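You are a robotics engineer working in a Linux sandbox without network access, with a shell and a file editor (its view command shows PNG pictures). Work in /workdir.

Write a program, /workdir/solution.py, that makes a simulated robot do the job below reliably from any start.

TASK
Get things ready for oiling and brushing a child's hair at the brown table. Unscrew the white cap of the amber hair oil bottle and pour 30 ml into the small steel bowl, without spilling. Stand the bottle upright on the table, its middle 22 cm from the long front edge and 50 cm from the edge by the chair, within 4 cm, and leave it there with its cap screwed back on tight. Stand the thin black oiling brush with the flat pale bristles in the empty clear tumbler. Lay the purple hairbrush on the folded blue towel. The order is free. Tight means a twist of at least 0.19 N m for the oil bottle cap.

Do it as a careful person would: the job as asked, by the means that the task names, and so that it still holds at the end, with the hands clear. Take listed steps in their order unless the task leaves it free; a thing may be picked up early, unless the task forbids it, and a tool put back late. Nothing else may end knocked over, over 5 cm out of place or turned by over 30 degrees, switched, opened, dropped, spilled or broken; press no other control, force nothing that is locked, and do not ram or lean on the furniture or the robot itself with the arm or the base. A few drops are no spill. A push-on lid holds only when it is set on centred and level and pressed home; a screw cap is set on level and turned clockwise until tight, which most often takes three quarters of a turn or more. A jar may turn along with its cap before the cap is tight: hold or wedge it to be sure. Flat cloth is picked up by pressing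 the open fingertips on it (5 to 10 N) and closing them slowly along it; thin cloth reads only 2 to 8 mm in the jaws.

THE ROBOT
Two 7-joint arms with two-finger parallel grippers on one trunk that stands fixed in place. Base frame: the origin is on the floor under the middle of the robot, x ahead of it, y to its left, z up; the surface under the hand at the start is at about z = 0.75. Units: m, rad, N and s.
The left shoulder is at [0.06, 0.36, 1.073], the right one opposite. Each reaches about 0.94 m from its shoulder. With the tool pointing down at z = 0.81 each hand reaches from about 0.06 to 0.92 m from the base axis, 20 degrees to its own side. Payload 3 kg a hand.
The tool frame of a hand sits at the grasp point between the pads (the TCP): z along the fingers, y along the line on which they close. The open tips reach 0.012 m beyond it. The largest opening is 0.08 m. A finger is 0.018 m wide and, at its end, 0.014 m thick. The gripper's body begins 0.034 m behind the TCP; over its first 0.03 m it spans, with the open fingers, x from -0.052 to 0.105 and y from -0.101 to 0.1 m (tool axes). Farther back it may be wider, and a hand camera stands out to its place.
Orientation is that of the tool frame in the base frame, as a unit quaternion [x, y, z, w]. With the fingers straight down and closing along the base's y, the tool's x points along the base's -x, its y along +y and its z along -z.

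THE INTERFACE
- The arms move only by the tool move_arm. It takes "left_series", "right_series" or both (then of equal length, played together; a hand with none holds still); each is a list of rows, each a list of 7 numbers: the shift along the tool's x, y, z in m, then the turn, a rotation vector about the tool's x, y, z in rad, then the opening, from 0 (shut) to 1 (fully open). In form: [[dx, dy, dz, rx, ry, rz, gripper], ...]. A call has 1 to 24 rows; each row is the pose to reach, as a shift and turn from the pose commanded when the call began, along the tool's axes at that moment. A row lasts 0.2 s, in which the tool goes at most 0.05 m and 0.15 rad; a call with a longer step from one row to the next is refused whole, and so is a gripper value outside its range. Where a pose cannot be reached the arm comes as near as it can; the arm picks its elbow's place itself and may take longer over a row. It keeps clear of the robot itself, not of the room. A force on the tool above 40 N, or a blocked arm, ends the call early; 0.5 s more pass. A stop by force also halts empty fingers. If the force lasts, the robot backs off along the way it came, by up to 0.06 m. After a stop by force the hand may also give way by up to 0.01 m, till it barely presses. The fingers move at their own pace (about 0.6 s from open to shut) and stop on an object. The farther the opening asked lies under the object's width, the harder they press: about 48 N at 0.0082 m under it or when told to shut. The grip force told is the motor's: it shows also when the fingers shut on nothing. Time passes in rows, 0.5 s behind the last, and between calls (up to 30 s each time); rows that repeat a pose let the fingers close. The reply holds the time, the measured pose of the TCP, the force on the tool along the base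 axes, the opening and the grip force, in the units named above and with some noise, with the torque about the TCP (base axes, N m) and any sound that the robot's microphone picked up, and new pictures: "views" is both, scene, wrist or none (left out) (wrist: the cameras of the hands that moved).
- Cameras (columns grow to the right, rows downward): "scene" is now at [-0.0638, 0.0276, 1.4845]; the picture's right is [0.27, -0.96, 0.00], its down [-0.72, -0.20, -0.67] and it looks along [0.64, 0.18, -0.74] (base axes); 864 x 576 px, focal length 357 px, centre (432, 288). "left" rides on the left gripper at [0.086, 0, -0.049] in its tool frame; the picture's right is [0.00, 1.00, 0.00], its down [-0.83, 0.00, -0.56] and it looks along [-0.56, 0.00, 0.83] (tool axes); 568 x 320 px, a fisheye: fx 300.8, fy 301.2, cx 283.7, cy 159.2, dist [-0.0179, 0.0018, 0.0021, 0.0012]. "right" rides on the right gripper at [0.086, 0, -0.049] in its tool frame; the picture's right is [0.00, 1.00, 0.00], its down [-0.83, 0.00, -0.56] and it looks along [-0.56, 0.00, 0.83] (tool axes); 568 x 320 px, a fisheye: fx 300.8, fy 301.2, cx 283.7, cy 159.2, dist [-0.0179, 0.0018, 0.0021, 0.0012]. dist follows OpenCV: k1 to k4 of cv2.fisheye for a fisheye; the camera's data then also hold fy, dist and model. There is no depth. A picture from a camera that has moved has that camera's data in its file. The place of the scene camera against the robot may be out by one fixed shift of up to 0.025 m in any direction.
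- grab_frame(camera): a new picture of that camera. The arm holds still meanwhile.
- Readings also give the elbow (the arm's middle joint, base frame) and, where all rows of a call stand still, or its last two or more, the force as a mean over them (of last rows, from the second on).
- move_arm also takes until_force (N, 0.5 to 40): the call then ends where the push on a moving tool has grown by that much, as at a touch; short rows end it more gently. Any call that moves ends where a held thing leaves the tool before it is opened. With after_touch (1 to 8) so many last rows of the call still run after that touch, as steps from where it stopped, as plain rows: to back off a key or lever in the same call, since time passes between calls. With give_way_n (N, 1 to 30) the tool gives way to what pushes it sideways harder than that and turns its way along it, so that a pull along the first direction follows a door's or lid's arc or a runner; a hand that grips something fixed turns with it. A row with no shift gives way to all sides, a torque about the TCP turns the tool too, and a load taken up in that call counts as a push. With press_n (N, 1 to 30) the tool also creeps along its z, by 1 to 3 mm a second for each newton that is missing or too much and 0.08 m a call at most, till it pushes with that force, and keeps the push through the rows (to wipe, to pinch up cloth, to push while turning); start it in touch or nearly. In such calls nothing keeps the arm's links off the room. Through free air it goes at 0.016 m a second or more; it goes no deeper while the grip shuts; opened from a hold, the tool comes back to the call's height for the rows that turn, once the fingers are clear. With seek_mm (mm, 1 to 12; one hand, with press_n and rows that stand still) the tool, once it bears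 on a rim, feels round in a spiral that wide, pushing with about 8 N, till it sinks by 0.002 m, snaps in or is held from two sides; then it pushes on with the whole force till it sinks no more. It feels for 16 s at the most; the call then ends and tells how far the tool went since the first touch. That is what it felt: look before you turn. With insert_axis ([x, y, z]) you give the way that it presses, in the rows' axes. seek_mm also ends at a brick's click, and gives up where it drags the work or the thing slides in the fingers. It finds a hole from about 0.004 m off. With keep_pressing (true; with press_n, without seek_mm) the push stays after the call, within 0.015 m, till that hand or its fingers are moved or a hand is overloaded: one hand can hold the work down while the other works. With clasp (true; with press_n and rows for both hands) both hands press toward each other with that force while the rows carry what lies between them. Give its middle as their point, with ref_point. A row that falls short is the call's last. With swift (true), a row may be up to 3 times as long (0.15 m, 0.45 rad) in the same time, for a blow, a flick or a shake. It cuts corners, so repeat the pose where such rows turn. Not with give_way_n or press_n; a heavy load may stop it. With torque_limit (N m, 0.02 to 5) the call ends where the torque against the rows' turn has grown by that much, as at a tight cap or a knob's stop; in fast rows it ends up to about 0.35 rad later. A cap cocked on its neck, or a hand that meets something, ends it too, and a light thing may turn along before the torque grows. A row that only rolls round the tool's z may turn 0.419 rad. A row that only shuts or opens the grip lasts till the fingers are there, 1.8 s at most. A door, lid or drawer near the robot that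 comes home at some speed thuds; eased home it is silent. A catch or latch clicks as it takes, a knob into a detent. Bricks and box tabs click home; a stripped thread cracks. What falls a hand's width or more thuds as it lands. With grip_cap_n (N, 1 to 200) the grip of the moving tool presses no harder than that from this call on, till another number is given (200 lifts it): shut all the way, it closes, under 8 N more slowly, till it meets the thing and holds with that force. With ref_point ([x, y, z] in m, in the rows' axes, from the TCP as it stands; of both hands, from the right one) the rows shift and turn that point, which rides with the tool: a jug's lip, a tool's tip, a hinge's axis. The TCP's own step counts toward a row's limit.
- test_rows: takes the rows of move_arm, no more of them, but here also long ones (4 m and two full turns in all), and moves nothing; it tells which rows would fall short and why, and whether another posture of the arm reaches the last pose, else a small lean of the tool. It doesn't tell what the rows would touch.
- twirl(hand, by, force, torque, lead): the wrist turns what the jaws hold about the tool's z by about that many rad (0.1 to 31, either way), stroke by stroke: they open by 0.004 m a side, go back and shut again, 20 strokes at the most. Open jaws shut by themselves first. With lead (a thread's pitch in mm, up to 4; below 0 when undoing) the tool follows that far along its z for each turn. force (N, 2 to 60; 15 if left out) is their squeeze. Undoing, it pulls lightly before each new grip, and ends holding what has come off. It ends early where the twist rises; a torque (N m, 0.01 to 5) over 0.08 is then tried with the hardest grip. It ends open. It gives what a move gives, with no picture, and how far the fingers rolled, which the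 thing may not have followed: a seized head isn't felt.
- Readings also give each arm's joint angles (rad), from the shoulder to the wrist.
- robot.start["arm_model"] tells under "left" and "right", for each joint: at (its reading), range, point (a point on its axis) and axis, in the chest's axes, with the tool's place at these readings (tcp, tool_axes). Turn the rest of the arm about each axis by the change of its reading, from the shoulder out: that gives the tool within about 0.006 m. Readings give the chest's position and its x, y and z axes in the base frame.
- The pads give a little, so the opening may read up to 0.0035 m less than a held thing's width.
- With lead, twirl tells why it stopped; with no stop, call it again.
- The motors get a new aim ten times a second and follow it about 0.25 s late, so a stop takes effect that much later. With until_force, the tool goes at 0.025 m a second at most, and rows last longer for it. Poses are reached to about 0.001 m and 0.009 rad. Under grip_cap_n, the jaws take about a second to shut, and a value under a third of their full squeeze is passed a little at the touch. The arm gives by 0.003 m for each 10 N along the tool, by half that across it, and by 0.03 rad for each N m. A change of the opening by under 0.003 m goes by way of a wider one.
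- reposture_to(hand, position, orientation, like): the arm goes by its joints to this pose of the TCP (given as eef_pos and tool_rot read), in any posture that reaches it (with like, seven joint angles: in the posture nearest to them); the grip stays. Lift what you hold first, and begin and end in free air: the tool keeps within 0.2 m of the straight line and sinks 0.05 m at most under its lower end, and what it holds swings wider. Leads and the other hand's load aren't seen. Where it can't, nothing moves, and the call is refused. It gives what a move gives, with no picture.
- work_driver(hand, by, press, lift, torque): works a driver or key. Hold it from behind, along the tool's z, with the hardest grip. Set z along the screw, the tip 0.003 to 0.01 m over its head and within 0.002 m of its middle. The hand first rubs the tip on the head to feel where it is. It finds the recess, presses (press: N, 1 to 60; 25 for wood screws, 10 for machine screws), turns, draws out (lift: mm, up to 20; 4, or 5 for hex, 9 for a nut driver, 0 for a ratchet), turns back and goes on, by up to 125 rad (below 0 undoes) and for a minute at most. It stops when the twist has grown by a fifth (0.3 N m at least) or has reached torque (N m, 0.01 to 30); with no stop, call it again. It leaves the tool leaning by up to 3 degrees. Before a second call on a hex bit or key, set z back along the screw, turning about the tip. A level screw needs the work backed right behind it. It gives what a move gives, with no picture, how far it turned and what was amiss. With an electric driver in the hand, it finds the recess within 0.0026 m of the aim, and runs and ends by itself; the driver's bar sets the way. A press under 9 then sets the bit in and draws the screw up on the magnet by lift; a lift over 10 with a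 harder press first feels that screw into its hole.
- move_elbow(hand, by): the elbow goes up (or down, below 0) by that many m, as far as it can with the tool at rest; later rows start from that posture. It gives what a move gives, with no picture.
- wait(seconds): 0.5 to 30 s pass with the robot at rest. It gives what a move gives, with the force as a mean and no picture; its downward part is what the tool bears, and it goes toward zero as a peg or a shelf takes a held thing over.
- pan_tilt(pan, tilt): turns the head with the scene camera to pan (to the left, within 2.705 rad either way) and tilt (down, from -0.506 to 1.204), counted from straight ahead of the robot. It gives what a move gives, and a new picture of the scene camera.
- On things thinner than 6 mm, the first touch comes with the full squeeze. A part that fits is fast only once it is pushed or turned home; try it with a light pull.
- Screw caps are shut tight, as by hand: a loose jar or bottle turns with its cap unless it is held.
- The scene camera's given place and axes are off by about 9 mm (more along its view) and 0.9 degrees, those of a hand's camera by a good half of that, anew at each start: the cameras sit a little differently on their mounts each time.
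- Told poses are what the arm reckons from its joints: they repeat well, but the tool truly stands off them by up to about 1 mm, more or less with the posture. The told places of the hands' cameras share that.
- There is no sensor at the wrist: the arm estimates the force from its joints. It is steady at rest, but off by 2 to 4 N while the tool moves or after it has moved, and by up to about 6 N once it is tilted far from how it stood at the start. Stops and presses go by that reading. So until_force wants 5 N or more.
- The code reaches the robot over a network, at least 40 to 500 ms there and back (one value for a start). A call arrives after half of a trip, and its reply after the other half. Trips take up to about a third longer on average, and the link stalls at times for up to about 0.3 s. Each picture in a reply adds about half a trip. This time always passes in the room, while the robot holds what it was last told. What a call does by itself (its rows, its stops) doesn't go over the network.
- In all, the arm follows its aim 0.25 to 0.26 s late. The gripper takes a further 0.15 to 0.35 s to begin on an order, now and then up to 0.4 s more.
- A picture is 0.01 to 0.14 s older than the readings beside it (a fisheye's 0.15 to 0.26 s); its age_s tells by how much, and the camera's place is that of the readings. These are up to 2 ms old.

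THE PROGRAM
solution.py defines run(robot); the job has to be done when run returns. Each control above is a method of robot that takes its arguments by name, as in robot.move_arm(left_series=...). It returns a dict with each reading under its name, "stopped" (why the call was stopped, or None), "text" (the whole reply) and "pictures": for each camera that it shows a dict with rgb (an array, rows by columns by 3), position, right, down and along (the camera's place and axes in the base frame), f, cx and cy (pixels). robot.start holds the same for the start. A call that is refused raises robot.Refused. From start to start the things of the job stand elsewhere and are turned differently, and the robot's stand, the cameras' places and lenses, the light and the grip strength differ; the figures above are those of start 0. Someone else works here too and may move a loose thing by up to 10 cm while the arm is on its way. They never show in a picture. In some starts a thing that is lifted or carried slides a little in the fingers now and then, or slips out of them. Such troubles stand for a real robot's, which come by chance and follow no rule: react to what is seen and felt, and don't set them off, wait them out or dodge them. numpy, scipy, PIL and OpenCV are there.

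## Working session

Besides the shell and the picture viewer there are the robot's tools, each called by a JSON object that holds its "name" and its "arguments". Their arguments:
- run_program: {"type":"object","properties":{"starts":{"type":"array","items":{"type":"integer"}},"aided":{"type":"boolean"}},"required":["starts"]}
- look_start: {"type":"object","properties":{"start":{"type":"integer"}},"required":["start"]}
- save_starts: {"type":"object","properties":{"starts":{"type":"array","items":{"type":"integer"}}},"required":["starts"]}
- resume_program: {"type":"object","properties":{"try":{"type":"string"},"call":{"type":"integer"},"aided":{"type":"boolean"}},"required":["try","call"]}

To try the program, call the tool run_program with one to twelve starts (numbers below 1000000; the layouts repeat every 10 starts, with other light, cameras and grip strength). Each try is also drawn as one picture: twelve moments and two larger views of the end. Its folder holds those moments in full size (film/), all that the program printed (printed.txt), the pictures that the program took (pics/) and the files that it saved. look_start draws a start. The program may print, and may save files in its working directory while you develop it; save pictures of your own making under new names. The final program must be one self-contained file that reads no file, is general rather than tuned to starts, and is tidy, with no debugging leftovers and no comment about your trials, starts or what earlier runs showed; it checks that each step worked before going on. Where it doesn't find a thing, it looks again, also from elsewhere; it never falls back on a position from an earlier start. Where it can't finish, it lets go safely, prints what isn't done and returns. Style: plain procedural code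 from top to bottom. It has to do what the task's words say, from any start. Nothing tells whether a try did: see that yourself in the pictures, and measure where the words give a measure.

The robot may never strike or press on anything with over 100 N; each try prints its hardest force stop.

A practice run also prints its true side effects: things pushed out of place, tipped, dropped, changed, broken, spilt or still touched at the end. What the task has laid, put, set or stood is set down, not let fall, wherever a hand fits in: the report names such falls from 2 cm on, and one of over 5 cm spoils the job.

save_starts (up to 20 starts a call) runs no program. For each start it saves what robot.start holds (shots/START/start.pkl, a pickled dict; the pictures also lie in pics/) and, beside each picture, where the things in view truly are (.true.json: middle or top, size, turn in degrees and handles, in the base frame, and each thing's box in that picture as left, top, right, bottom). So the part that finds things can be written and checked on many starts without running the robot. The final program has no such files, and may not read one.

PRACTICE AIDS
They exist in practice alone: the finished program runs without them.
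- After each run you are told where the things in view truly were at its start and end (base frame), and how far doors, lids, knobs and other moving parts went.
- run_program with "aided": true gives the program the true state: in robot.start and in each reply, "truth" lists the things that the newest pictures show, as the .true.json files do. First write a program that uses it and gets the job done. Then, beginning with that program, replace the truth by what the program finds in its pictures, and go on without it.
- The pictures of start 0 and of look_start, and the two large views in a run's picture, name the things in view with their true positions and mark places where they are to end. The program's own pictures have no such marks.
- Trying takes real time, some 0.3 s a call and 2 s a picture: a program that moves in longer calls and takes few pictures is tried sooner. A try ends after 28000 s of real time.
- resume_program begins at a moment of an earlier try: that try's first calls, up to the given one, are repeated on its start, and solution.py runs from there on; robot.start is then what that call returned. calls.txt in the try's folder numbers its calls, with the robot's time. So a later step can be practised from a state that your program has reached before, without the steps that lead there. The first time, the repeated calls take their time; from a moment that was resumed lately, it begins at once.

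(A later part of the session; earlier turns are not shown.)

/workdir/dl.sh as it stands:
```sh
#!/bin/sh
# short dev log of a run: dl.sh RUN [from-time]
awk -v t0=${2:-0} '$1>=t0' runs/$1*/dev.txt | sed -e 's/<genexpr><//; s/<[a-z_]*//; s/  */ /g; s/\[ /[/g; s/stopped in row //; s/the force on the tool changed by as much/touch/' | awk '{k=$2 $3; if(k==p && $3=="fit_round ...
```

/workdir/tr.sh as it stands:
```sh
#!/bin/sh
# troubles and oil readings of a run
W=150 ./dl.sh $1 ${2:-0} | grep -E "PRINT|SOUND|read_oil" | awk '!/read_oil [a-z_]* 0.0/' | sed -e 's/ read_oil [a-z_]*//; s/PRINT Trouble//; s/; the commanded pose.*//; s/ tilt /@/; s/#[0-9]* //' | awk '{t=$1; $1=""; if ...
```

```bash
cd /workdir; for s in 20 21 22 23 27 28; do echo $s; ./tr.sh 029_start$s | tr '|' '\n' | grep -v '@' | grep . ; done; W=150 ./dl.sh 029_start20 | grep -v "read_oil" | sed -n '1,14p;50,120p'
```

```text
20
 28.4 : there is no clear way to the hairbrush 
 492.1 : there is no clear way to the bottle 
 492.1 while letting go: there is no clear way to the bottle 
 495.9 : the left hand is not free 
 495.9 while letting go: there is no clear way to the bottle 
 499.3 : the left hand is not free 
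 499.3 while letting go: there is no clear way to the bottle 
 502.7 : the left hand is not free 
 502.7 while letting go: there is no clear way to the bottle 
 506.1 : the left hand is not free 
 506.1 while letting go: there is no clear way to the bottle 
 509.6 : the left hand is not free 
 509.6 while letting go: there is no clear way to the bottle 
 513.0 : the left hand is not free 
 513.0 while letting go: there is no clear way to the bottle 
 516.4 : the left hand is not free 
 516.4 while letting go: there is no clear way to the bottle 
 519.9 : the left hand is not free 
 519.9 while letting go: there is no clear way to the bottle 
 523.3 : the left hand is not free 
 523.3 while letting go: there is no clear way to the bottle 
 526.7 : the left hand is not free 
 526.7 while letting go: there is no clear way to the bottle 
21
22
 28.1 : there is no clear way to the hairbrush 
 288.4 : the cap has slipped out of the left hand 
 448.0 : the cap has slipped out of the left hand 
23
 117.7 : the oiling brush has slipped out of the right hand 
 182.6 : the bottle has slipped out of the left hand 
27
28
 28.4 #9 calibrate survey True {'left': array([-0.0025, -0.0009, 0.0079, -0.0036, -0.0076, -0.0007]), 'right': array([-0.0042, 0.0024, -0.0032, -0.002
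 28.4 #9 match find table [0.568 0.012 0. ] 0.75 
 28.4 #9 match find towel [0.456 0.382 85. ] 0.70 err [3. -10.] -1 
 28.4 #9 match find hairbrush [0.429 0.002 270. ] 0.74 err [-2. 2.] 0 cpu 2.7
 28.4 #9 match find hairbrush [0.419 0.015 269. ] 0.32 err [-12. 15.] -1 cpu 2.7
 28.4 #9 match find hairbrush [0.413 0.024 270. ] 0.27 err [-18. 24.] 0 cpu 2.7
 28.4 #9 match find tumbler [0.676 0.049 0. ] 0.84 err [-1. 1.] 132 cpu 2.9
 28.4 #9 match find oiling brush [0.537 -0.135 122.5 ] 0.83 err [-2. 1.] 0 cpu 3.0
 28.4 #9 match find bowl [0.397 -0.188 0. ] 0.75 err [-0. -1.] 57 
 28.4 #9 match find bottle [0.517 0.017 0. ] 0.73 err [-1. 0.] 152 
 28.4 PRINT Trouble: there is no clear way to the hairbrush
 28.4 TROUBLE there is no clear way to the hairbrush
 87.5 #19 match find table [0.566 0.012 0. ] 0.75 
 87.5 #19 match find towel [0.456 0.386 85. ] 0.72 err [3. -6.] -1 
 298.4 STOP lower 21 (left hand): the force on the tool changed by as muc [] [0.5204, 0.0448, 0.7635] [0.4897, -0.3001, 0.9474]
 298.4 #32 lower set_cap_down True z 0.7635 aim 0.7600 
 306.7 #32 choose set_up_pouring the bowl 105 of 6 
 311.3 #32 choose set_up_pouring look into the bowl (array([0.3768, -0.1126, 0.9171]), array([-255., 98., 0.])) of 6 
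 316.0 #33 match look_again bowl [0.397 -0.185 0. ] 0.94 err [-0. 2.] 57 
 321.2 #34 match look_again bowl [0.397 -0.183 0. ] 0.92 err [-0. 4.] 57 
 380.8 #64 choose way_to the cap (180, 90) of 16 
 386.4 #65 fit_loose_cap locate_cap 1.00 [0.52 0.045 0. ] None err [-1. 0.] -50 
 391.9 #67 fit_loose_cap locate_cap 1.00 [0.52 0.046 0. ] None err [-1. 1.] -50 
 391.9 #67 fit_round fetch_cap [0.5198 0.0459 0.761 ] tilt [0. 0.] q 0.98 err [-1.2 0.9 0. ] 
 398.6 #67 lower grip_top False z 0.7657 aim 0.7650 
 400.4 #67 set_grip take left 0.00 -> 0.0241 36.0N 
 412.3 #68 fit_round cap_slide [0.5097 0.0401 1.0852] tilt [0. 0.] q 0.71 err [-0.3 1.1 0.2] 
 412.3 #68 cap_slide screw_cap_on 0.0015 
 427.2 #70 fit_round fit_bottle [0.4898 -0.0208 1.0349] tilt [-0.2 0.1] q 0.64 err [-1.2 1.2 -0.1] 
 434.2 STOP lower 17 (left hand): the force on the tool changed by as muc [] [0.4903, -0.0213, 1.0419] [0.4898, -0.016, 0.9454]
 434.2 #70 lower screw_cap_on True z 1.0419 aim 1.0363 
 460.9 STOP screw_cap_on the twist at the wrist rose to the torque asked for ['rolled: 4.485'] [0.4904, -0.0219, 1.0384] [0.4897, -0.016, 0.9452]
 473.0 #72 fit_round fit_bottle [0.4898 -0.0211 1.0334] tilt [-0.1 0.1] q 0.54 err [-1.2 0.9 -0.6] 
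 479.2 #72 lower grip_top False z 1.0374 aim 1.0374 
 480.9 #72 set_grip take left 0.00 -> 0.0244 36.0N 
 492.1 PRINT Trouble: there is no clear way to the bottle
 492.1 TROUBLE there is no clear way to the bottle
 492.1 PRINT Trouble while letting go: there is no clear way to the bottle
 495.9 PRINT Trouble: the left hand is not free
 495.9 TROUBLE the left hand is not free
 495.9 PRINT Trouble while letting go: there is no clear way to the bottle
 499.3 PRINT Trouble: the left hand is not free
 499.3 TROUBLE the left hand is not free
 499.3 PRINT Trouble while letting go: there is no clear way to the bottle
 502.7 PRINT Trouble: the left hand is not free
 502.7 TROUBLE the left hand is not free
 502.7 PRINT Trouble while letting go: there is no clear way to the bottle
 506.1 PRINT Trouble: the left hand is not free
 506.1 TROUBLE the left hand is not free
 506.1 PRINT Trouble while letting go: there is no clear way to the bottle
 509.6 PRINT Trouble: the left hand is not free
 509.6 TROUBLE the left hand is not free
 509.6 PRINT Trouble while letting go: there is no clear way to the bottle
 513.0 PRINT Trouble: the left hand is not free
 513.0 TROUBLE the left hand is not free
 513.0 PRINT Trouble while letting go: there is no clear way to the bottle
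 516.4 PRINT Trouble: the left hand is not free
 516.4 TROUBLE the left hand is not free
 516.4 PRINT Trouble while letting go: there is no clear way to the bottle
 519.9 PRINT Trouble: the left hand is not free
 519.9 TROUBLE the left hand is not free
 519.9 PRINT Trouble while letting go: there is no clear way to the bottle
 523.3 PRINT Trouble: the left hand is not free
 523.3 TROUBLE the left hand is not free
 523.3 PRINT Trouble while letting go: there is no clear way to the bottle
 526.7 PRINT Trouble: the left hand is not free
 526.7 TROUBLE the left hand is not free
 526.7 PRINT Trouble while letting go: there is no clear way to the bottle
 530.2 END {'tumbler', 'cameras', 'oil', 'cap', 'bowl', 'oiling brush'}
```

```bash
cd /workdir && wc -l src/*.py && cat src/a_head.py src/e_move.py
```

```text
   36 src/a_head.py
  223 src/b_cam.py
  190 src/c_find.py
  176 src/d_fit.py
  212 src/e_move.py
   81 src/f_look.py
  183 src/g_brush.py
  514 src/h_oil.py
   63 src/i_run.py
 1678 total
"""Gets a table ready for oiling and brushing hair.

The hand cameras survey the table.  The hairbrush then goes onto the towel and the oiling
brush into the tumbler.  Last, the left hand passes the bottle to the right hand, unscrews the
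cap and watches the bowl while the right hand pours, screws the cap back on and stands the
bottle on its place.  Units are m, s, N and ml; angles are in degrees unless named otherwise.
"""
import re

import cv2
import numpy as np
from scipy.optimize import least_squares
from scipy.spatial.transform import Rotation as Rot

TABLE = 0.75
OIL_WANTED = 30.0
BOTTLE_PLACE = np.array([0.22, 0.497])      # from the front edge and from the edge by the chair
UP = np.array([0.0, 0.0, 1.0])
HANDS = ('left', 'right')

NOW = {}        # the newest readings
GRIP = {}       # the opening last asked of each hand
HELD = {}       # what each hand has taken, and the pose in which it took it
MOUNT = {}      # shift and turn of each hand camera against its told pose
PLACES = {}     # x, y and heading of the things, as last seen
VIEWS = {}      # the view in which each thing was last looked at closely
DONE = set()    # the parts of the task that are done


class Trouble(Exception):
    """A step could not be done."""


class NoWay(Trouble):
    """No hand has a clear way to a place."""


# ---------------------------------------------------------------- moving the arms

LEVEL = np.array([[0.0, 0, 1], [0, -1, 0], [1, 0, 0]])      # tool axes with the fingers ahead, camera on top
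SIDE = {'left': 1, 'right': -1}
OTHER = {'left': 'right', 'right': 'left'}
CRUISE = 0.97       # a hand at this height clears everything on the table

# Outlines and heights of the things that a hand must keep clear of.
SOLIDS = {
    'bottle': (ring(0.022, 16), (0.76, 0.79, 0.82, 0.85, 0.88)),
    'fallen bottle': (box(-0.061, 0.069, 0.022), (0.77, 0.794)),
    'bowl': (ring(0.042), (0.77, 0.785)),
    'tumbler': (ring(0.04), (0.76, 0.8, 0.842)),
    'towel': (box(-0.119, 0.119, 0.088, 16), (0.77, 0.805)),
    'hairbrush': (np.r_[sides(*HANDLE), sides(*PADDLE)], (0.76, np.repeat((0.773, 0.788), 24))),
    'cap': (ring(0.013, 8), (0.76, 0.772)),
    'standing brush': (ring(0.075), (0.87, 0.905)),
}


def note(reply):
    NOW.update(reply)
    return reply


def pose(hand):
    return np.array(NOW[hand + '_eef_pos'], float), Rot.from_quat(NOW[hand + '_tool_rot']).as_matrix()


def holding(hand):
    """The name of what a hand holds, or None."""
    gripping = GRIP[hand] == 0 and NOW[hand + '_opening'] > 0.003
    return HELD[hand][0] if gripping and hand in HELD else None


def check_hands():
    """Raises a Trouble when a shut hand has lost what it took."""
    for hand in list(HELD):
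        if GRIP[hand] == 0 and not holding(hand):
            name, _ = HELD.pop(hand)
            PLACES.pop(name, None)
            raise Trouble(f'the {name} has slipped out of the {hand} hand')


def tool(heading, pitch=90.0, bank=0.0):
    """Tool axes with the fingers pitched down from a heading; at 90 the camera stands out toward it."""
    return Rot.from_euler('ZXY', [heading, bank, pitch], degrees=True).as_matrix() @ LEVEL


def from_shoulder(hand, place):
    return place[0] - 0.06, place[1] - 0.36 * SIDE[hand]


def bearing(hand, place):
    """The heading from a hand's shoulder to a place."""
    return np.degrees(np.arctan2(*from_shoulder(hand, place)[::-1]))


def wrist_middle(hand, place, pitch):
    """The heading of the tool at which the wrist is in the middle of its range."""
    return bearing(hand, place) - SIDE[hand] * (90 + 1.5 * np.clip(pitch, 0, 90))


def angles(hand, place, axes):
    """Heading, pitch and bank of tool axes, with the heading counted within the wrist's range."""
    heading, bank, pitch = Rot.from_matrix(axes @ LEVEL.T).as_euler('ZXY', degrees=True)
    middle = wrist_middle(hand, place, pitch)
    return np.array([middle + wrapped(heading - middle), pitch, bank])


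def wrist_strain(hand, place, axes):
    """How much of its range the wrist uses in a pose; beyond 1 the elbow has to swing out."""
    heading, pitch, _ = angles(hand, place, axes)
    return abs(heading - wrist_middle(hand, place, pitch)) / 153


def path(hand, start, goal, speed):
    """Poses along the straight way between two poses; at speed 1 they are the longest rows allowed."""
    first, last = angles(hand, *start), angles(hand, *goal)
    if Rot.from_matrix(start[1].T @ goal[1]).magnitude() < 0.5:
        last[0] = first[0] + wrapped(last[0] - first[0])
    length = max(np.linalg.norm(goal[0] - start[0]) / 0.045, np.abs(last - first).sum() / 8)
    return [(start[0] + share * (goal[0] - start[0]), tool(*(first + share * (last - first))))
            for share in np.linspace(0, 1, int(length / speed) + 2)[1:]]


def rows(hand, poses):
    here, now = pose(hand)
    return [np.r_[now.T @ (place - here), Rot.from_matrix(now.T @ axes).as_rotvec(), GRIP[hand]].tolist()
            for place, axes in poses]


def in_reach(robot, hand, *goals):
    """Whether a hand can go through these poses, one after the other."""
    poses = [pose(hand)]
    for goal in goals:
        poses += path(hand, poses[-1], goal, 8)
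    try:
        return 'every row is in reach' in robot.test_rows(**{hand + '_series': rows(hand, poses[1:25])})['text']
    except robot.Refused:
        return False


def move(robot, goals, speed=1.0, touch=None):
    """Takes hands straight to their goal poses.  With touch (N) it tells whether they met something."""
    options = {'until_force': touch} if touch else {}
    for _ in range(8):
        paths = {hand: path(hand, pose(hand), goal, speed) for hand, goal in goals.items()}
        count = max(len(poses) for poses in paths.values())
        series = {hand + '_series': rows(hand, (poses + poses[-1:] * count)[:min(count, 24)])
                  for hand, poses in paths.items()}
        stopped = note(robot.move_arm(**series, **options))['stopped']
        check_hands()
        if stopped and touch and 'as much as was asked' in stopped:
            return True
        if stopped:
            raise Trouble(stopped)
        if count <= 24:
            break
    for hand, (place, axes) in goals.items():
        here, now = pose(hand)
        if np.linalg.norm(here - place) > 0.012 or Rot.from_matrix(now.T @ axes).magnitude() > 0.08:
            raise Trouble(f'the {hand} hand did not get to its goal')
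    return False


def go(robot, hand, place, axes=None, speed=1.0, touch=None):
    return move(robot, {hand: (place, pose(hand)[1] if axes is None else axes)}, speed, touch)


def rise(robot, hand, height, speed=1.0):
    if pose(hand)[0][2] < height - 0.005:
        go(robot, hand, lifted(pose(hand)[0], height), speed=speed)


def travel(robot, hand, place, axes, height=CRUISE, speed=1.0):
    """Goes to a pose by way of a safe height."""
    rise(robot, hand, height, speed)
    go(robot, hand, lifted(place, max(height, place[2])), axes, speed)
    if place[2] < height:
        go(robot, hand, place, axes, speed)


def lower(robot, hand, place, axes, highest):
    """Goes down gently to a pose or to a touch, which must not come above the height given."""
    for _ in range(3):
        far = pose(hand)[0][2] > highest + 0.006
        touched = far and go(robot, hand, lifted(place, highest + 0.003), axes, touch=6)
        touched = touched or go(robot, hand, place, axes, speed=0.03, touch=6)
        if pose(hand)[0][2] < highest:
            return touched
    raise Trouble(f'something is in the way of the {hand} hand')


def set_grip(robot, hand, opening, force=200):
    """Opens or shuts a hand (0 to 1) and gives the gap between its pads."""
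    GRIP[hand] = opening
    note(robot.move_arm(**{hand + '_series': [[0] * 6 + [opening]] * 3}, grip_cap_n=force))
    return NOW[hand + '_opening']


def take(robot, hand, name, widths, forces=(200,)):
    """Shuts a hand on a thing with these forces in turn; opens it again unless the gap is within the widths."""
    opening = GRIP[hand]
    HELD[hand] = name, pose(hand)
    for force in forces:
        gap = set_grip(robot, hand, 0, force)
    if not widths[0] < gap < widths[1]:
        set_grip(robot, hand, opening)
        raise Trouble(f'the {name} is not properly between the fingers')


def park(robot, hand):
    """Takes an empty hand out of the way, with its arm in the posture of the start."""
    place = np.array([0.45, 0.42 * SIDE[hand], 1.1])
    rise(robot, hand, 1.04)
    if in_reach(robot, hand, (place, tool(180))):
        go(robot, hand, place, tool(180))
    try:
        note(robot.reposture_to(hand=hand, position=place.tolist(), orientation=[0.0, 1.0, 0.0, 0.0],
                                like=list(robot.start[hand + '_joint angles'])))
    except robot.Refused:
        go(robot, hand, place, tool(180))


def solid_points(skip):
    points = [np.array([[9.0, 9.0, 0.0]])]
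    for name, (outline, heights) in SOLIDS.items():
        if name in PLACES and name != skip:
            spots = PLACES[name][:2] + turned(outline, PLACES[name][2])
            points += [lifted(spots, z + lift_of(name)) for z in heights]
    return np.concatenate(points)


def clearance(place, axes, opening, skip=None):
    """The least gap between a hand in this pose and the things on the table, counted up to 2 cm."""
    points = (solid_points(skip) - place) @ axes
    fingers = 0.04 * opening + 0.02
    boxes = (((-0.036, -0.102, -0.3), (0.036, 0.102, -0.034)), ((-0.054, -0.032, -0.3), (0.106, 0.032, -0.034)),
             ((-0.055, -0.055, -0.3), (0.055, 0.055, -0.1)), ((-0.01, -fingers, -0.1), (0.01, fingers, 0.012)))
    return min(0.02, *(np.maximum(low - points, points - high).max(1).min() for low, high in boxes))


def choose(robot, options, what):
    """Of the options (cost, hand, poses, choice), the cheapest one whose poses are in reach."""
    easy = [option for option in options if max(wrist_strain(option[1], *goal) for goal in option[2]) <= 1]
    for _, hand, poses, choice in sorted(easy, key=lambda option: option[0])[:24]:
        if in_reach(robot, hand, *poses):
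            return choice
    raise NoWay('there is no clear way to ' + what)
```

```bash
cd /workdir && cat src/h_oil.py src/i_run.py
```

```text
# ---------------------------------------------------------------- the oil

CAP_GRIP = 0.123                            # height of the grasp point on the cap, over the bottle's base
PASS_PLACE = np.array([0.49, -0.02, 0.915])     # where the bottle's base is when it changes hands
PASS_HEADING = 100
BODY_GRASP = PASS_PLACE + 0.032 * UP + toward(PASS_HEADING, 0.005), tool(PASS_HEADING, 0)
CAP_PLACE = np.array([0.51, 0.04])          # about where the loose cap waits
HEADINGS = range(-20, 240, 10)              # those in which the left hand can point down
POUR_BANK = 20      # the pouring hand leans away from the robot, which keeps its wrist within range
AFTERFLOW = 2.0     # ml that still arrive once the bottle is tipped back
MENISCUS = 5.0      # ml by which a still pool reads too high, as its edge creeps up the wall


def left_aside(robot, speed=1.0):
    """Takes the left hand up and out of the right hand's way; with the cap it stays over the bare table."""
    place, axes = pose('left')
    if place[2] < 1.0 and not in_reach(robot, 'left', (lifted(place, 1.05), axes)):
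        go(robot, 'left', place + toward(90, 0.06))
    aside = lifted(CAP_PLACE if holding('left') else (0.5, 0.16), 1.09)
    travel(robot, 'left', aside, tool(PASS_HEADING), 1.05, speed)


def close_views(robot, base, heading):
    """Two views from different sides, with the left hand just over the top of a bottle on this base."""
    place, side = base + 0.175 * UP, 1 if heading < 150 else -1
    turns = [turn for turn in side * np.array([90, -90, 60, -60, 30, -30])
             if min(clearance(place, tool(heading + share * turn), 0.7) for share in (0.3, 0.6, 1)) > 0.003]
    views = []
    for turn in turns[:1] + [0]:
        go(robot, 'left', place, tool(heading + turn))
        views += look(robot, 'left')
    return views


def fit_bottle(robot, base, heading, freedom, slides):
    """Looks closely at the bottle's top and gives the bottle's base and axis."""
    views = close_views(robot, base, heading)
    parts = SHOULDER, CAP if 'cap' in DONE else MOUTH
    base, axes, share = max((fit_round(views, parts, base + slide, np.eye(3), freedom) for slide in slides),
                            key=lambda fit: fit[2])
    if share < 0.33:
        raise Trouble('the top of the bottle is not to be made out')
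    return base, axes[:, 2]


def fit_held_bottle(robot):
    """Where the bottle truly is in the right hand, in which it may have slid."""
    slides = [toward(PASS_HEADING, ahead) - down * UP for ahead in (0, 0.009) for down in (0, 0.007, 0.014)]
    return fit_bottle(robot, PASS_PLACE, PASS_HEADING, (0.005, 0.005, 0.005, 0.01, 0.01, 0), slides)


def grip_top(robot, base, axis, name):
    """Comes down with the left hand and grips the cap, or the bare neck, of a bottle on this base."""
    place = base + (CAP_GRIP if 'cap' in DONE or name == 'cap' else CAP_GRIP - 0.003) * axis
    set_grip(robot, 'left', 0.7)
    go(robot, 'left', place + 0.03 * UP, speed=0.5)
    lower(robot, 'left', place, None, place[2] + 0.004)
    take(robot, 'left', name, (0.013, 0.029))


def top_grasp(name, spot, heading, pitch):
    """The left hand's pose on the top of the bottle, or on the loose cap, at this spot of the table."""
    axes = tool(heading, pitch)
    if name == 'cap':
        return lifted(spot, TABLE + 0.0115) - 0.008 * axes[:, 2], axes
    return lifted(spot, TABLE + CAP_GRIP), axes


def way_to(robot, name, spot, ways=((90, HEADINGS),)):
    """The heading and pitch in which the left hand can hold the bottle or the loose cap on this spot.

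    The ways (pitch, headings) come in the order of preference.
    """
    options = []
    for rank, (pitch, headings) in enumerate(ways):
        for heading in headings:
            place, axes = top_grasp(name, spot, heading, pitch)
            gap = clearance(place, axes, 0.7, name)
            if gap > 0.003:
                cost = 10 * rank + abs(wrapped(heading - PASS_HEADING)) / 100 - 200 * gap
                options.append((cost, 'left', [(lifted(spot, 1.02), axes), (place, axes)], (heading, pitch)))
    return choose(robot, options, 'the ' + name)


def come_over_bottle(robot):
    """Comes down over the standing bottle with the left hand, looking anew; gives the hand's heading."""
    need('bottle')
    GRIP['left'] = 0.7
    for _ in range(4):
        heading, _ = way_to(robot, 'bottle', PLACES['bottle'])
        travel(robot, 'left', lifted(PLACES['bottle'], 1.02), tool(heading), 1.02)
        if look_again(robot, 'left', 'bottle'):
            go(robot, 'left', lifted(PLACES['bottle'], 0.945))
            if look_again(robot, 'left', 'bottle'):
                return heading
    raise Trouble('the bottle does not stay in its place')


def pick_bottle(robot):
    """Lifts the standing bottle by its top with the left hand."""
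    heading = come_over_bottle(robot)
    freedom = 0.005, 0.005, 0.001, 0.003, 0.003, 0
    grip_top(robot, *fit_bottle(robot, lifted(PLACES['bottle'], TABLE), heading, freedom, [0]), 'bottle')
    rise(robot, 'left', 0.91, speed=0.3)
    rise(robot, 'left', PASS_PLACE[2] + CAP_GRIP, speed=0.5)
    del PLACES['bottle']


def pass_bottle(robot):
    """The right hand takes the bottle round its body, and the left hand lets go of it."""
    go(robot, 'left', PASS_PLACE + CAP_GRIP * UP, tool(PASS_HEADING), speed=0.5)
    place, axes = BODY_GRASP
    GRIP['right'] = 1.0
    go(robot, 'right', place - 0.16 * axes[:, 2] + 0.06 * UP, tool(PASS_HEADING + 10, 60))
    go(robot, 'right', place - 0.1 * axes[:, 2], axes)
    go(robot, 'right', place, speed=0.5)
    HELD['right'] = 'bottle', pose('right')
    if not 0.035 < set_grip(robot, 'right', 0) < 0.048:
        leave_bottle(robot)
        raise Trouble('the right hand has not got the bottle')
    set_grip(robot, 'left', 0.7)
    rise(robot, 'left', PASS_PLACE[2] + 0.175, speed=0.5)


def pick_fallen_bottle(robot):
    """Lifts the lying bottle with the right hand, round its body, and turns it upright."""
    grasps = [(abs(turn), 'right', -0.029, turn) for turn in range(-30, 31, 10)]
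    pick_up(robot, 'fallen bottle', grasps, 0.767, 0.9, (0.035, 0.048), [200])
    HELD['right'] = 'bottle', pose('right')
    rise(robot, 'right', CRUISE, speed=0.5)
    go(robot, 'right', np.array([0.5, -0.15, CRUISE]), tool(PASS_HEADING + 30, 80), speed=0.6)
    bring_bottle_back(robot)


def leave_bottle(robot):
    """The right hand opens and draws back from the bottle."""
    set_grip(robot, 'right', 1.0)
    place, axes = pose('right')
    go(robot, 'right', place - 0.1 * axes[:, 2], speed=0.6)
    go(robot, 'right', place - 0.16 * axes[:, 2] + 0.06 * UP, tool(PASS_HEADING + 10, 60))
    park(robot, 'right')


def unscrew_cap(robot, base, axis):
    """Takes the cap off the held bottle with the left hand."""
    for force in (40, 55, 60):
        grip_top(robot, base, axis, 'cap')
        if 'come off' in str(note(robot.twirl(hand='left', by=-12, force=force, lead=-3))['stopped']):
            DONE.discard('cap')
            PLACES['cap'] = np.r_[CAP_PLACE, 0]
            if not go(robot, 'left', pose('left')[0] + 0.03 * UP, touch=10):
                return
        set_grip(robot, 'left', 0.7)
        rise(robot, 'left', PASS_PLACE[2] + 0.175, speed=0.5)
    raise Trouble('the cap does not come off')


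def hold_bottle_aside(robot, y):
    """Takes the right hand, with the bottle upright, well clear of the left hand's work at this y."""
    place = np.r_[BODY_GRASP[0][0], min(y - 0.34, -0.3), BODY_GRASP[0][2]]
    if holding('right') and pose('right')[0][1] > place[1]:
        go(robot, 'right', place, BODY_GRASP[1], speed=0.5)


def cap_spot(robot):
    """Looks for a spot, bare but for the cap itself, where the cap can be set down."""
    hold_bottle_aside(robot, CAP_PLACE[1])
    views = look(robot, 'left')
    if not holding('left'):
        mark(views[0], 'wood', lifted(PLACES['cap'], 0.76))
    spot = bare_spot(views, CAP_PLACE, 0.09)
    hold_bottle_aside(robot, spot[1])
    return spot


def set_cap_down(robot, spot, heading, pitch, height):
    PLACES['cap'] = np.r_[spot, 0]
    travel(robot, 'left', lifted(spot, 0.8), tool(heading, pitch), height, speed=0.6)
    lower(robot, 'left', lifted(spot, 0.76), None, 0.785)
    set_grip(robot, 'left', 0.6)
    rise(robot, 'left', 0.83, speed=0.4)


def put_cap_down(robot):
    """Stands the cap on the table, where it waits during the pouring."""
    left_aside(robot, speed=0.5)
    spot = cap_spot(robot)
    set_cap_down(robot, spot, *way_to(robot, 'cap', spot), 1.02)


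def come_over_cap(robot, toppling=()):
    """Brings the left hand near the loose cap, upright where there is room; gives its heading and pitch.

    With headings for toppling the cap, the hand leans in one of these if it can.
    """
    hold_bottle_aside(robot, PLACES['cap'][1])
    GRIP['left'] = 0.7
    ways = (50, toppling), (90, toppling), (90, HEADINGS), (70, HEADINGS), (50, HEADINGS)
    heading, pitch = way_to(robot, 'cap', PLACES['cap'], ways)
    place, axes = top_grasp('cap', PLACES['cap'], heading, pitch)
    travel(robot, 'left', place - 0.09 * axes[:, 2], axes, 1.02)
    return heading, pitch


def locate_cap(views):
    """Notes where close views show the loose cap; gives its axis's heading if it lies on its side."""
    score, place, axis = fit_loose_cap(views, PLACES.pop('cap'))
    if score < 0.7:
        raise Trouble('the cap is not to be made out')
    PLACES['cap'] = place
    return axis


def move_cap(robot, toppling=()):
    """Moves the loose cap to a free spot; gives the heading in which it is to be toppled further, or None.

    To topple it by a quarter turn, the fingers lean one way to take it and the other way to set it down.
    """
    left_aside(robot)
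    spot = cap_spot(robot)
    heading, pitch = come_over_cap(robot, toppling)
    locate_cap(look(robot, 'left'))
    place, axes = top_grasp('cap', PLACES['cap'], heading, pitch)
    if pitch == 50 and heading in toppling:
        pitch = 114
    roomy = [way for way in range(30, 240, 10) if clearance(*top_grasp('cap', spot, way, 50), 0.7, 'cap') > 0.006]
    landing, _ = way_to(robot, 'cap', spot, ((pitch, roomy), (pitch, HEADINGS)))
    go(robot, 'left', place - 0.09 * axes[:, 2])
    lower(robot, 'left', place, axes, place[2] + 0.004)
    take(robot, 'left', 'cap', (0.018, 0.029))
    go(robot, 'left', place - 0.05 * axes[:, 2], speed=0.3)
    set_cap_down(robot, spot, landing, pitch, 0.93)
    return landing if heading in toppling else None


def inspect_cap(robot):
    """Looks closely at the loose cap from above; gives the views and its axis's heading if it lies on its side."""
    for _ in range(3):
        heading, pitch = come_over_cap(robot)
        locate_cap(look(robot, 'left'))
        if pitch == 90:
            views = close_views(robot, lifted(PLACES['cap'], TABLE - 0.108), heading)
            return views, locate_cap(views)
        move_cap(robot)
    raise Trouble('there is no room above the cap')


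def seek_cap(robot, attempt):
    """Looks over the table for the loose cap, and closely at the likeliest spots in turn."""
    hold_bottle_aside(robot, 0)
    for place in cap_candidates(look_around(robot, ['left'], attempt))[:3]:
        PLACES['cap'] = place
        try:
            return inspect_cap(robot)
        except Trouble:
            if holding('left'):
                raise
            PLACES.pop('cap', None)
    raise Trouble('the cap is not to be seen')


def fetch_cap(robot, attempt):
    """Picks the loose cap up from the table with the left hand, toppling it until its open end is down."""
    views, axis = inspect_cap(robot) if 'cap' in PLACES else seek_cap(robot, attempt)
    fell = None
    for _ in range(7):
        if axis is None and not is_upturned(views, PLACES['cap']):
            break
        headings = HEADINGS if axis is None else (axis, axis + 180)
        onward = [heading for heading in headings if fell is not None and abs(wrapped(heading - fell)) < 50]
        fell = move_cap(robot, onward if onward and axis is not None else headings)
        views, axis = inspect_cap(robot)
    else:
        raise Trouble('the cap does not come to stand upright')
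    base = lifted(PLACES['cap'], TABLE - 0.108)
    base, _, share = fit_round(views, (CAP,), base, np.eye(3), (0.005, 0.005, 0.001, 0, 0, 0))
    if share < 0.4:
        raise Trouble('the cap is not to be made out')
    grip_top(robot, base, UP, 'cap')
    rise(robot, 'left', 0.8, speed=0.3)
    rise(robot, 'left', 1.0, speed=0.6)


def pouring_pose(lip, heading, tilt):
    """The right hand's pose that tilts the bottle with its lip over the bowl."""
    axes = tool(heading, tilt, POUR_BANK)
    height = 0.823 + max(0.0, 0.122 * np.cos(np.radians(tilt)) - 0.01)
    return lifted(PLACES['bowl'], height) - toward(heading, 0.005) - axes @ lip, axes


def set_up_pouring(robot, lip, distance):
    """Brings the bottle over the bowl and the left camera opposite; gives the heading, or None if the bowl moved."""
    def back(heading):
        place, axes = pouring_pose(lip, heading, 45)
        return place + 0.07 * UP - toward(heading, 0.07), axes

    options = []
    for cost, heading in enumerate((105, 120, 90, 135, 75, 150)):
        poses = [back(heading), pouring_pose(lip, heading, 70), pouring_pose(lip, heading, 100)]
        if clearance(*poses[1], 0.55, 'bowl') > 0.01:
            options.append((cost, 'right', poses, heading))
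    heading = choose(robot, options, 'the bowl')
    go(robot, 'right', *back(heading), speed=0.5)
    options = []
    for cost, (side, pitch) in enumerate(((0, 98), (-20, 98), (20, 98), (0, 110), (-40, 98), (40, 98))):
        camera = lifted(PLACES['bowl'], 0.765 + 1.11 * distance) + toward(heading + side, distance)
        axes = tool(heading + side, pitch)
        place = camera - axes @ (0.086, 0, -0.049)
        options.append((cost, 'left', [(place + 0.08 * UP, axes), (place, axes)], (place, axes)))
    place, axes = choose(robot, options, 'look into the bowl')
    go(robot, 'left', place + 0.08 * UP, axes)
    if not look_again(robot, 'left', 'bowl'):
        return None
    go(robot, 'right', *pouring_pose(lip, heading, 70), speed=0.4)
    if not in_reach(robot, 'left', (place, axes)):
        return None
    go(robot, 'left', place, axes, speed=0.5)
    ready = look_again(robot, 'left', 'bowl') and in_reach(robot, 'right', pouring_pose(lip, heading, 100))
    return heading if ready else None


def read_oil(robot):
    """The oil in the bowl as the left camera shows it now; None if the bowl is not in its place."""
    view = make_view('left', robot.grab_frame(camera='left')['pictures']['left'], NOW)
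    centre = fit_bowl(view, PLACES['bowl'][:2])
    return None if centre is None else oil_in_bowl(view, centre)


def pour_bout(robot, lip, heading, tilt, settled):
    """Tilts the bottle slowly on until the bowl holds enough, and tips it back; gives the tilt reached."""
    oil, still = settled, True
    try:
        go(robot, 'right', *pouring_pose(lip, heading, tilt), speed=0.25)
        then = NOW['clock']
        while oil is not None and tilt < 100:
            still = still and abs(oil - settled) < 3
            if oil - MENISCUS * still > OIL_WANTED - AFTERFLOW:
                break
            tilt += min(0.8, (0.5 if still else 0.25) * (NOW['clock'] - then))
            then = NOW['clock']
            go(robot, 'right', *pouring_pose(lip, heading, tilt))
            oil = read_oil(robot)
    finally:
        go(robot, 'right', *pouring_pose(lip, heading, 70), speed=0.6)
    return tilt


def pour_until_enough(robot, lip, heading):
    """Pours in bouts, and reads the settled pool after each; tells whether the bowl stayed in sight."""
    tilt = 81.0
    for _ in range(6):
        note(robot.wait(seconds=1.5))
        settled = read_oil(robot)
        if settled is None:
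            return False
        if settled - MENISCUS > OIL_WANTED - 3:
            DONE.update(('oil', 'bowl'))
            return True
        tilt = pour_bout(robot, lip, heading, tilt, settled)
    raise Trouble('the oil in the bowl does not come to the amount wanted')


def pour_oil(robot, lip):
    for attempt in range(5):
        left_aside(robot)
        heading = set_up_pouring(robot, lip, 0.17 + 0.015 * attempt)
        if heading is not None and pour_until_enough(robot, lip, heading):
            return
    raise Trouble('the bowl does not stay in sight')


def right_bottle(robot):
    """Takes the left hand aside, and brings the bottle in the right hand upright at its carrying height."""
    left_aside(robot, speed=0.6)
    heading, tilt, _ = angles('right', *pose('right'))
    place = lifted(pose('right')[0], BODY_GRASP[0][2])
    if tilt > 30:
        go(robot, 'right', place, tool(heading, 30), speed=0.4)
    go(robot, 'right', place, BODY_GRASP[1], speed=0.5)


def bring_bottle_back(robot):
    """Takes the bottle in the right hand to where the left hand can reach its top."""
    if np.linalg.norm(pose('right')[0] - BODY_GRASP[0]) > 0.005:
        right_bottle(robot)
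        go(robot, 'right', *BODY_GRASP, speed=0.5)
        go(robot, 'right', *BODY_GRASP)


def cap_slide(robot):
    """How far the cap has slid down in the left hand, as seen against the dark table."""
    left_aside(robot, speed=0.5)
    hold_bottle_aside(robot, 0)
    views = look(robot, 'left')
    base = pose('left')[0] - CAP_GRIP * UP
    fits = [fit_round(views, (CAP,), base - slide * UP, np.eye(3), (0.001, 0.001, 0.005, 0, 0, 0), (0.003, 0.0015, 0.001))
            for slide in (0, 0.005, 0.01)]
    return base[2] - max(fits, key=lambda fit: fit[2])[0][2]


def screw_cap_on(robot):
    """Sets the cap in the left hand on the held bottle and screws it tight."""
    for _ in range(2):
        slide = cap_slide(robot)
        bring_bottle_back(robot)
        base, axis = fit_held_bottle(robot)
        seat = base + (CAP_GRIP + slide) * axis
        go(robot, 'left', seat + 0.04 * UP, speed=0.7)
        go(robot, 'left', seat + 0.02 * UP, speed=0.3)
        if not lower(robot, 'left', seat - 0.004 * UP, None, seat[2] + 0.025) or pose('left')[0][2] > seat[2] + 0.01:
            rise(robot, 'left', PASS_PLACE[2] + 0.175, speed=0.3)
            continue
        if slide > 0.003:
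            set_grip(robot, 'left', 0.45)
            go(robot, 'left', pose('left')[0] - slide * UP, speed=0.3)
        reply = note(robot.twirl(hand='left', by=12, force=30, lead=3, torque=0.3))
        set_grip(robot, 'left', 0.7)
        rise(robot, 'left', PASS_PLACE[2] + 0.175, speed=0.5)
        rolled = re.search(r'rolled: (\S+)', reply['text'])
        if 'torque asked' in str(reply['stopped']) and rolled and float(rolled.group(1)) > 2:
            DONE.add('cap')
            del PLACES['cap']
            return
        unscrew_cap(robot, base, axis)
    raise Trouble('the cap does not go back on')


def take_bottle_back(robot):
    """The left hand takes the bottle by its top, and the right hand lets go of it."""
    bring_bottle_back(robot)
    try:
        base, axis = fit_held_bottle(robot)
    except Trouble:
        base, axis = PASS_PLACE, UP
    grip_top(robot, base, axis, 'bottle')
    leave_bottle(robot)


def stand_bottle(robot, near, reach):
    """Stands the bottle, which hangs from the left hand, on the freest spot within reach of a place."""
    spots = grid(near, reach, reach / 4).reshape(-1, 2)
    away = np.linalg.norm(spots - near[:2], axis=1)
    room = np.linalg.norm(spots[:, None] - solid_points('bottle')[:, :2], axis=2).min(1)
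    best = np.argmax(np.minimum(room, 0.05) - 0.3 * away - (away > reach))
    if room[best] < 0.026:
        raise Trouble('there is no room for the bottle')
    place = lifted(spots[best], TABLE + CAP_GRIP)
    axes = tool(*way_to(robot, 'bottle', place))
    travel(robot, 'left', place + 0.04 * UP, axes, PASS_PLACE[2] + CAP_GRIP, speed=0.5)
    if not lower(robot, 'left', place - 0.012 * UP, axes, place[2] + 0.022):
        raise Trouble('the bottle has not met the table')
    set_grip(robot, 'left', 0.7)
    rise(robot, 'left', 0.99, speed=0.5)
    PLACES['bottle'] = np.r_[spots[best], 0]
    look_again(robot, 'left', 'bottle')


def open_and_pour(robot):
    """Takes the cap off the bottle in the right hand and pours, from wherever that has got to."""
    if holding('left') == 'cap':
        put_cap_down(robot)
    bring_bottle_back(robot)
    base, axis = fit_held_bottle(robot)
    place, axes = pose('right')
    lip = (base + 0.122 * axis + toward(PASS_HEADING, 0.008) - place) @ axes
    if 'cap' in DONE:
        unscrew_cap(robot, base, axis)
        put_cap_down(robot)
    pour_oil(robot, lip)


def close_bottle(robot):
    """Puts the cap, wherever it is, back on the bottle in the right hand."""
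    for attempt in range(5):
        try:
            if holding('left'):
                put_cap_down(robot)
            right_bottle(robot)
            fetch_cap(robot, attempt)
            return screw_cap_on(robot)
        except Trouble as trouble:
            if not holding('right'):
                raise
            print('Trouble:', trouble)
    raise Trouble('the bottle is still open')


def serve_oil(robot):
    need('table', 'bowl')
    if 'fallen bottle' in PLACES:
        pick_fallen_bottle(robot)
    else:
        pick_bottle(robot)
        if not {'oil', 'cap'} <= DONE:
            pass_bottle(robot)
    for attempt in range(3):
        try:
            if 'oil' not in DONE:
                open_and_pour(robot)
        except Trouble as trouble:
            if attempt == 2 or not holding('right'):
                raise
            print('Trouble:', trouble)
    if 'cap' not in DONE:
        close_bottle(robot)
    if holding('right'):
        take_bottle_back(robot)
    stand_bottle(robot, PLACES['table'], 0.02)
    park(robot, 'left')
    if np.linalg.norm(PLACES['bottle'][:2] - PLACES['table'][:2]) > 0.027:
        raise Trouble('the bottle does not stand on its place')
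    DONE.add('bottle')



# ---------------------------------------------------------------- the whole job

def put_back(robot, hand):
    """Sets a held brush down where it was picked up."""
    place, axes = HELD[hand][1]
    travel(robot, hand, place + 0.04 * UP, axes, 1.04, speed=0.6)
    lower(robot, hand, place - 0.002 * UP, axes, place[2] + 0.03)
    set_grip(robot, hand, 0.6)


def let_go(robot):
    """Brings whatever the hands hold safely to rest, and takes them out of the way."""
    steps = (
        (lambda: holding('right') == 'bottle' and holding('left') != 'bottle' and 'cap' not in DONE, close_bottle, ()),
        (lambda: holding('left') == 'cap', put_cap_down, ()),
        (lambda: holding('right') == holding('left') == 'bottle', leave_bottle, ()),
        (lambda: holding('right') == 'bottle', take_bottle_back, ()),
        (lambda: holding('left') == 'bottle', stand_bottle, (PLACES.get('table'), 0.02)),
        (lambda: holding('right') == 'oiling brush', put_back, ('right',)),
        (lambda: holding('left') in ('hairbrush', 'oiling brush'), put_back, ('left',)),
        (lambda: not holding('right'), withdraw, ('right',)),
        (lambda: not holding('left'), withdraw, ('left',)))
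    for is_due, step, arguments in steps:
        try:
            if is_due():
                step(robot, *arguments)
        except (Trouble, robot.Refused) as trouble:
            print('Trouble while letting go:', trouble)


def withdraw(robot, hand):
    set_grip(robot, hand, 0.7)
    park(robot, hand)


def run(robot):
    note(robot.start)
    GRIP.update(left=1.0, right=1.0)
    MOUNT.update(left=np.zeros(6), right=np.zeros(6))
    DONE.add('cap')
    jobs = ('hairbrush', lay_hairbrush), ('oiling brush', stand_oiling_brush), ('bottle', serve_oil)
    surveys, stale = 0, True
    for part, job in jobs * 6:
        if part in DONE:
            continue
        try:
            if stale:
                surveys += 1
                survey(robot, surveys - 1)
                stale = False
            job(robot)
        except (Trouble, robot.Refused) as trouble:
            print('Trouble:', trouble)
            stale = True
            let_go(robot)
    undone = [words for part, words in (('hairbrush', 'the hairbrush is not on the towel'),
                                        ('oiling brush', 'the oiling brush is not in the tumbler'),
                                        ('oil', 'the oil is not poured'),
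                                        ('cap', 'the cap is not screwed on'),
                                        ('bottle', 'the bottle is not on its place')) if part not in DONE]
    print('Not done: ' + '; '.join(undone) if undone else 'All done.')
```

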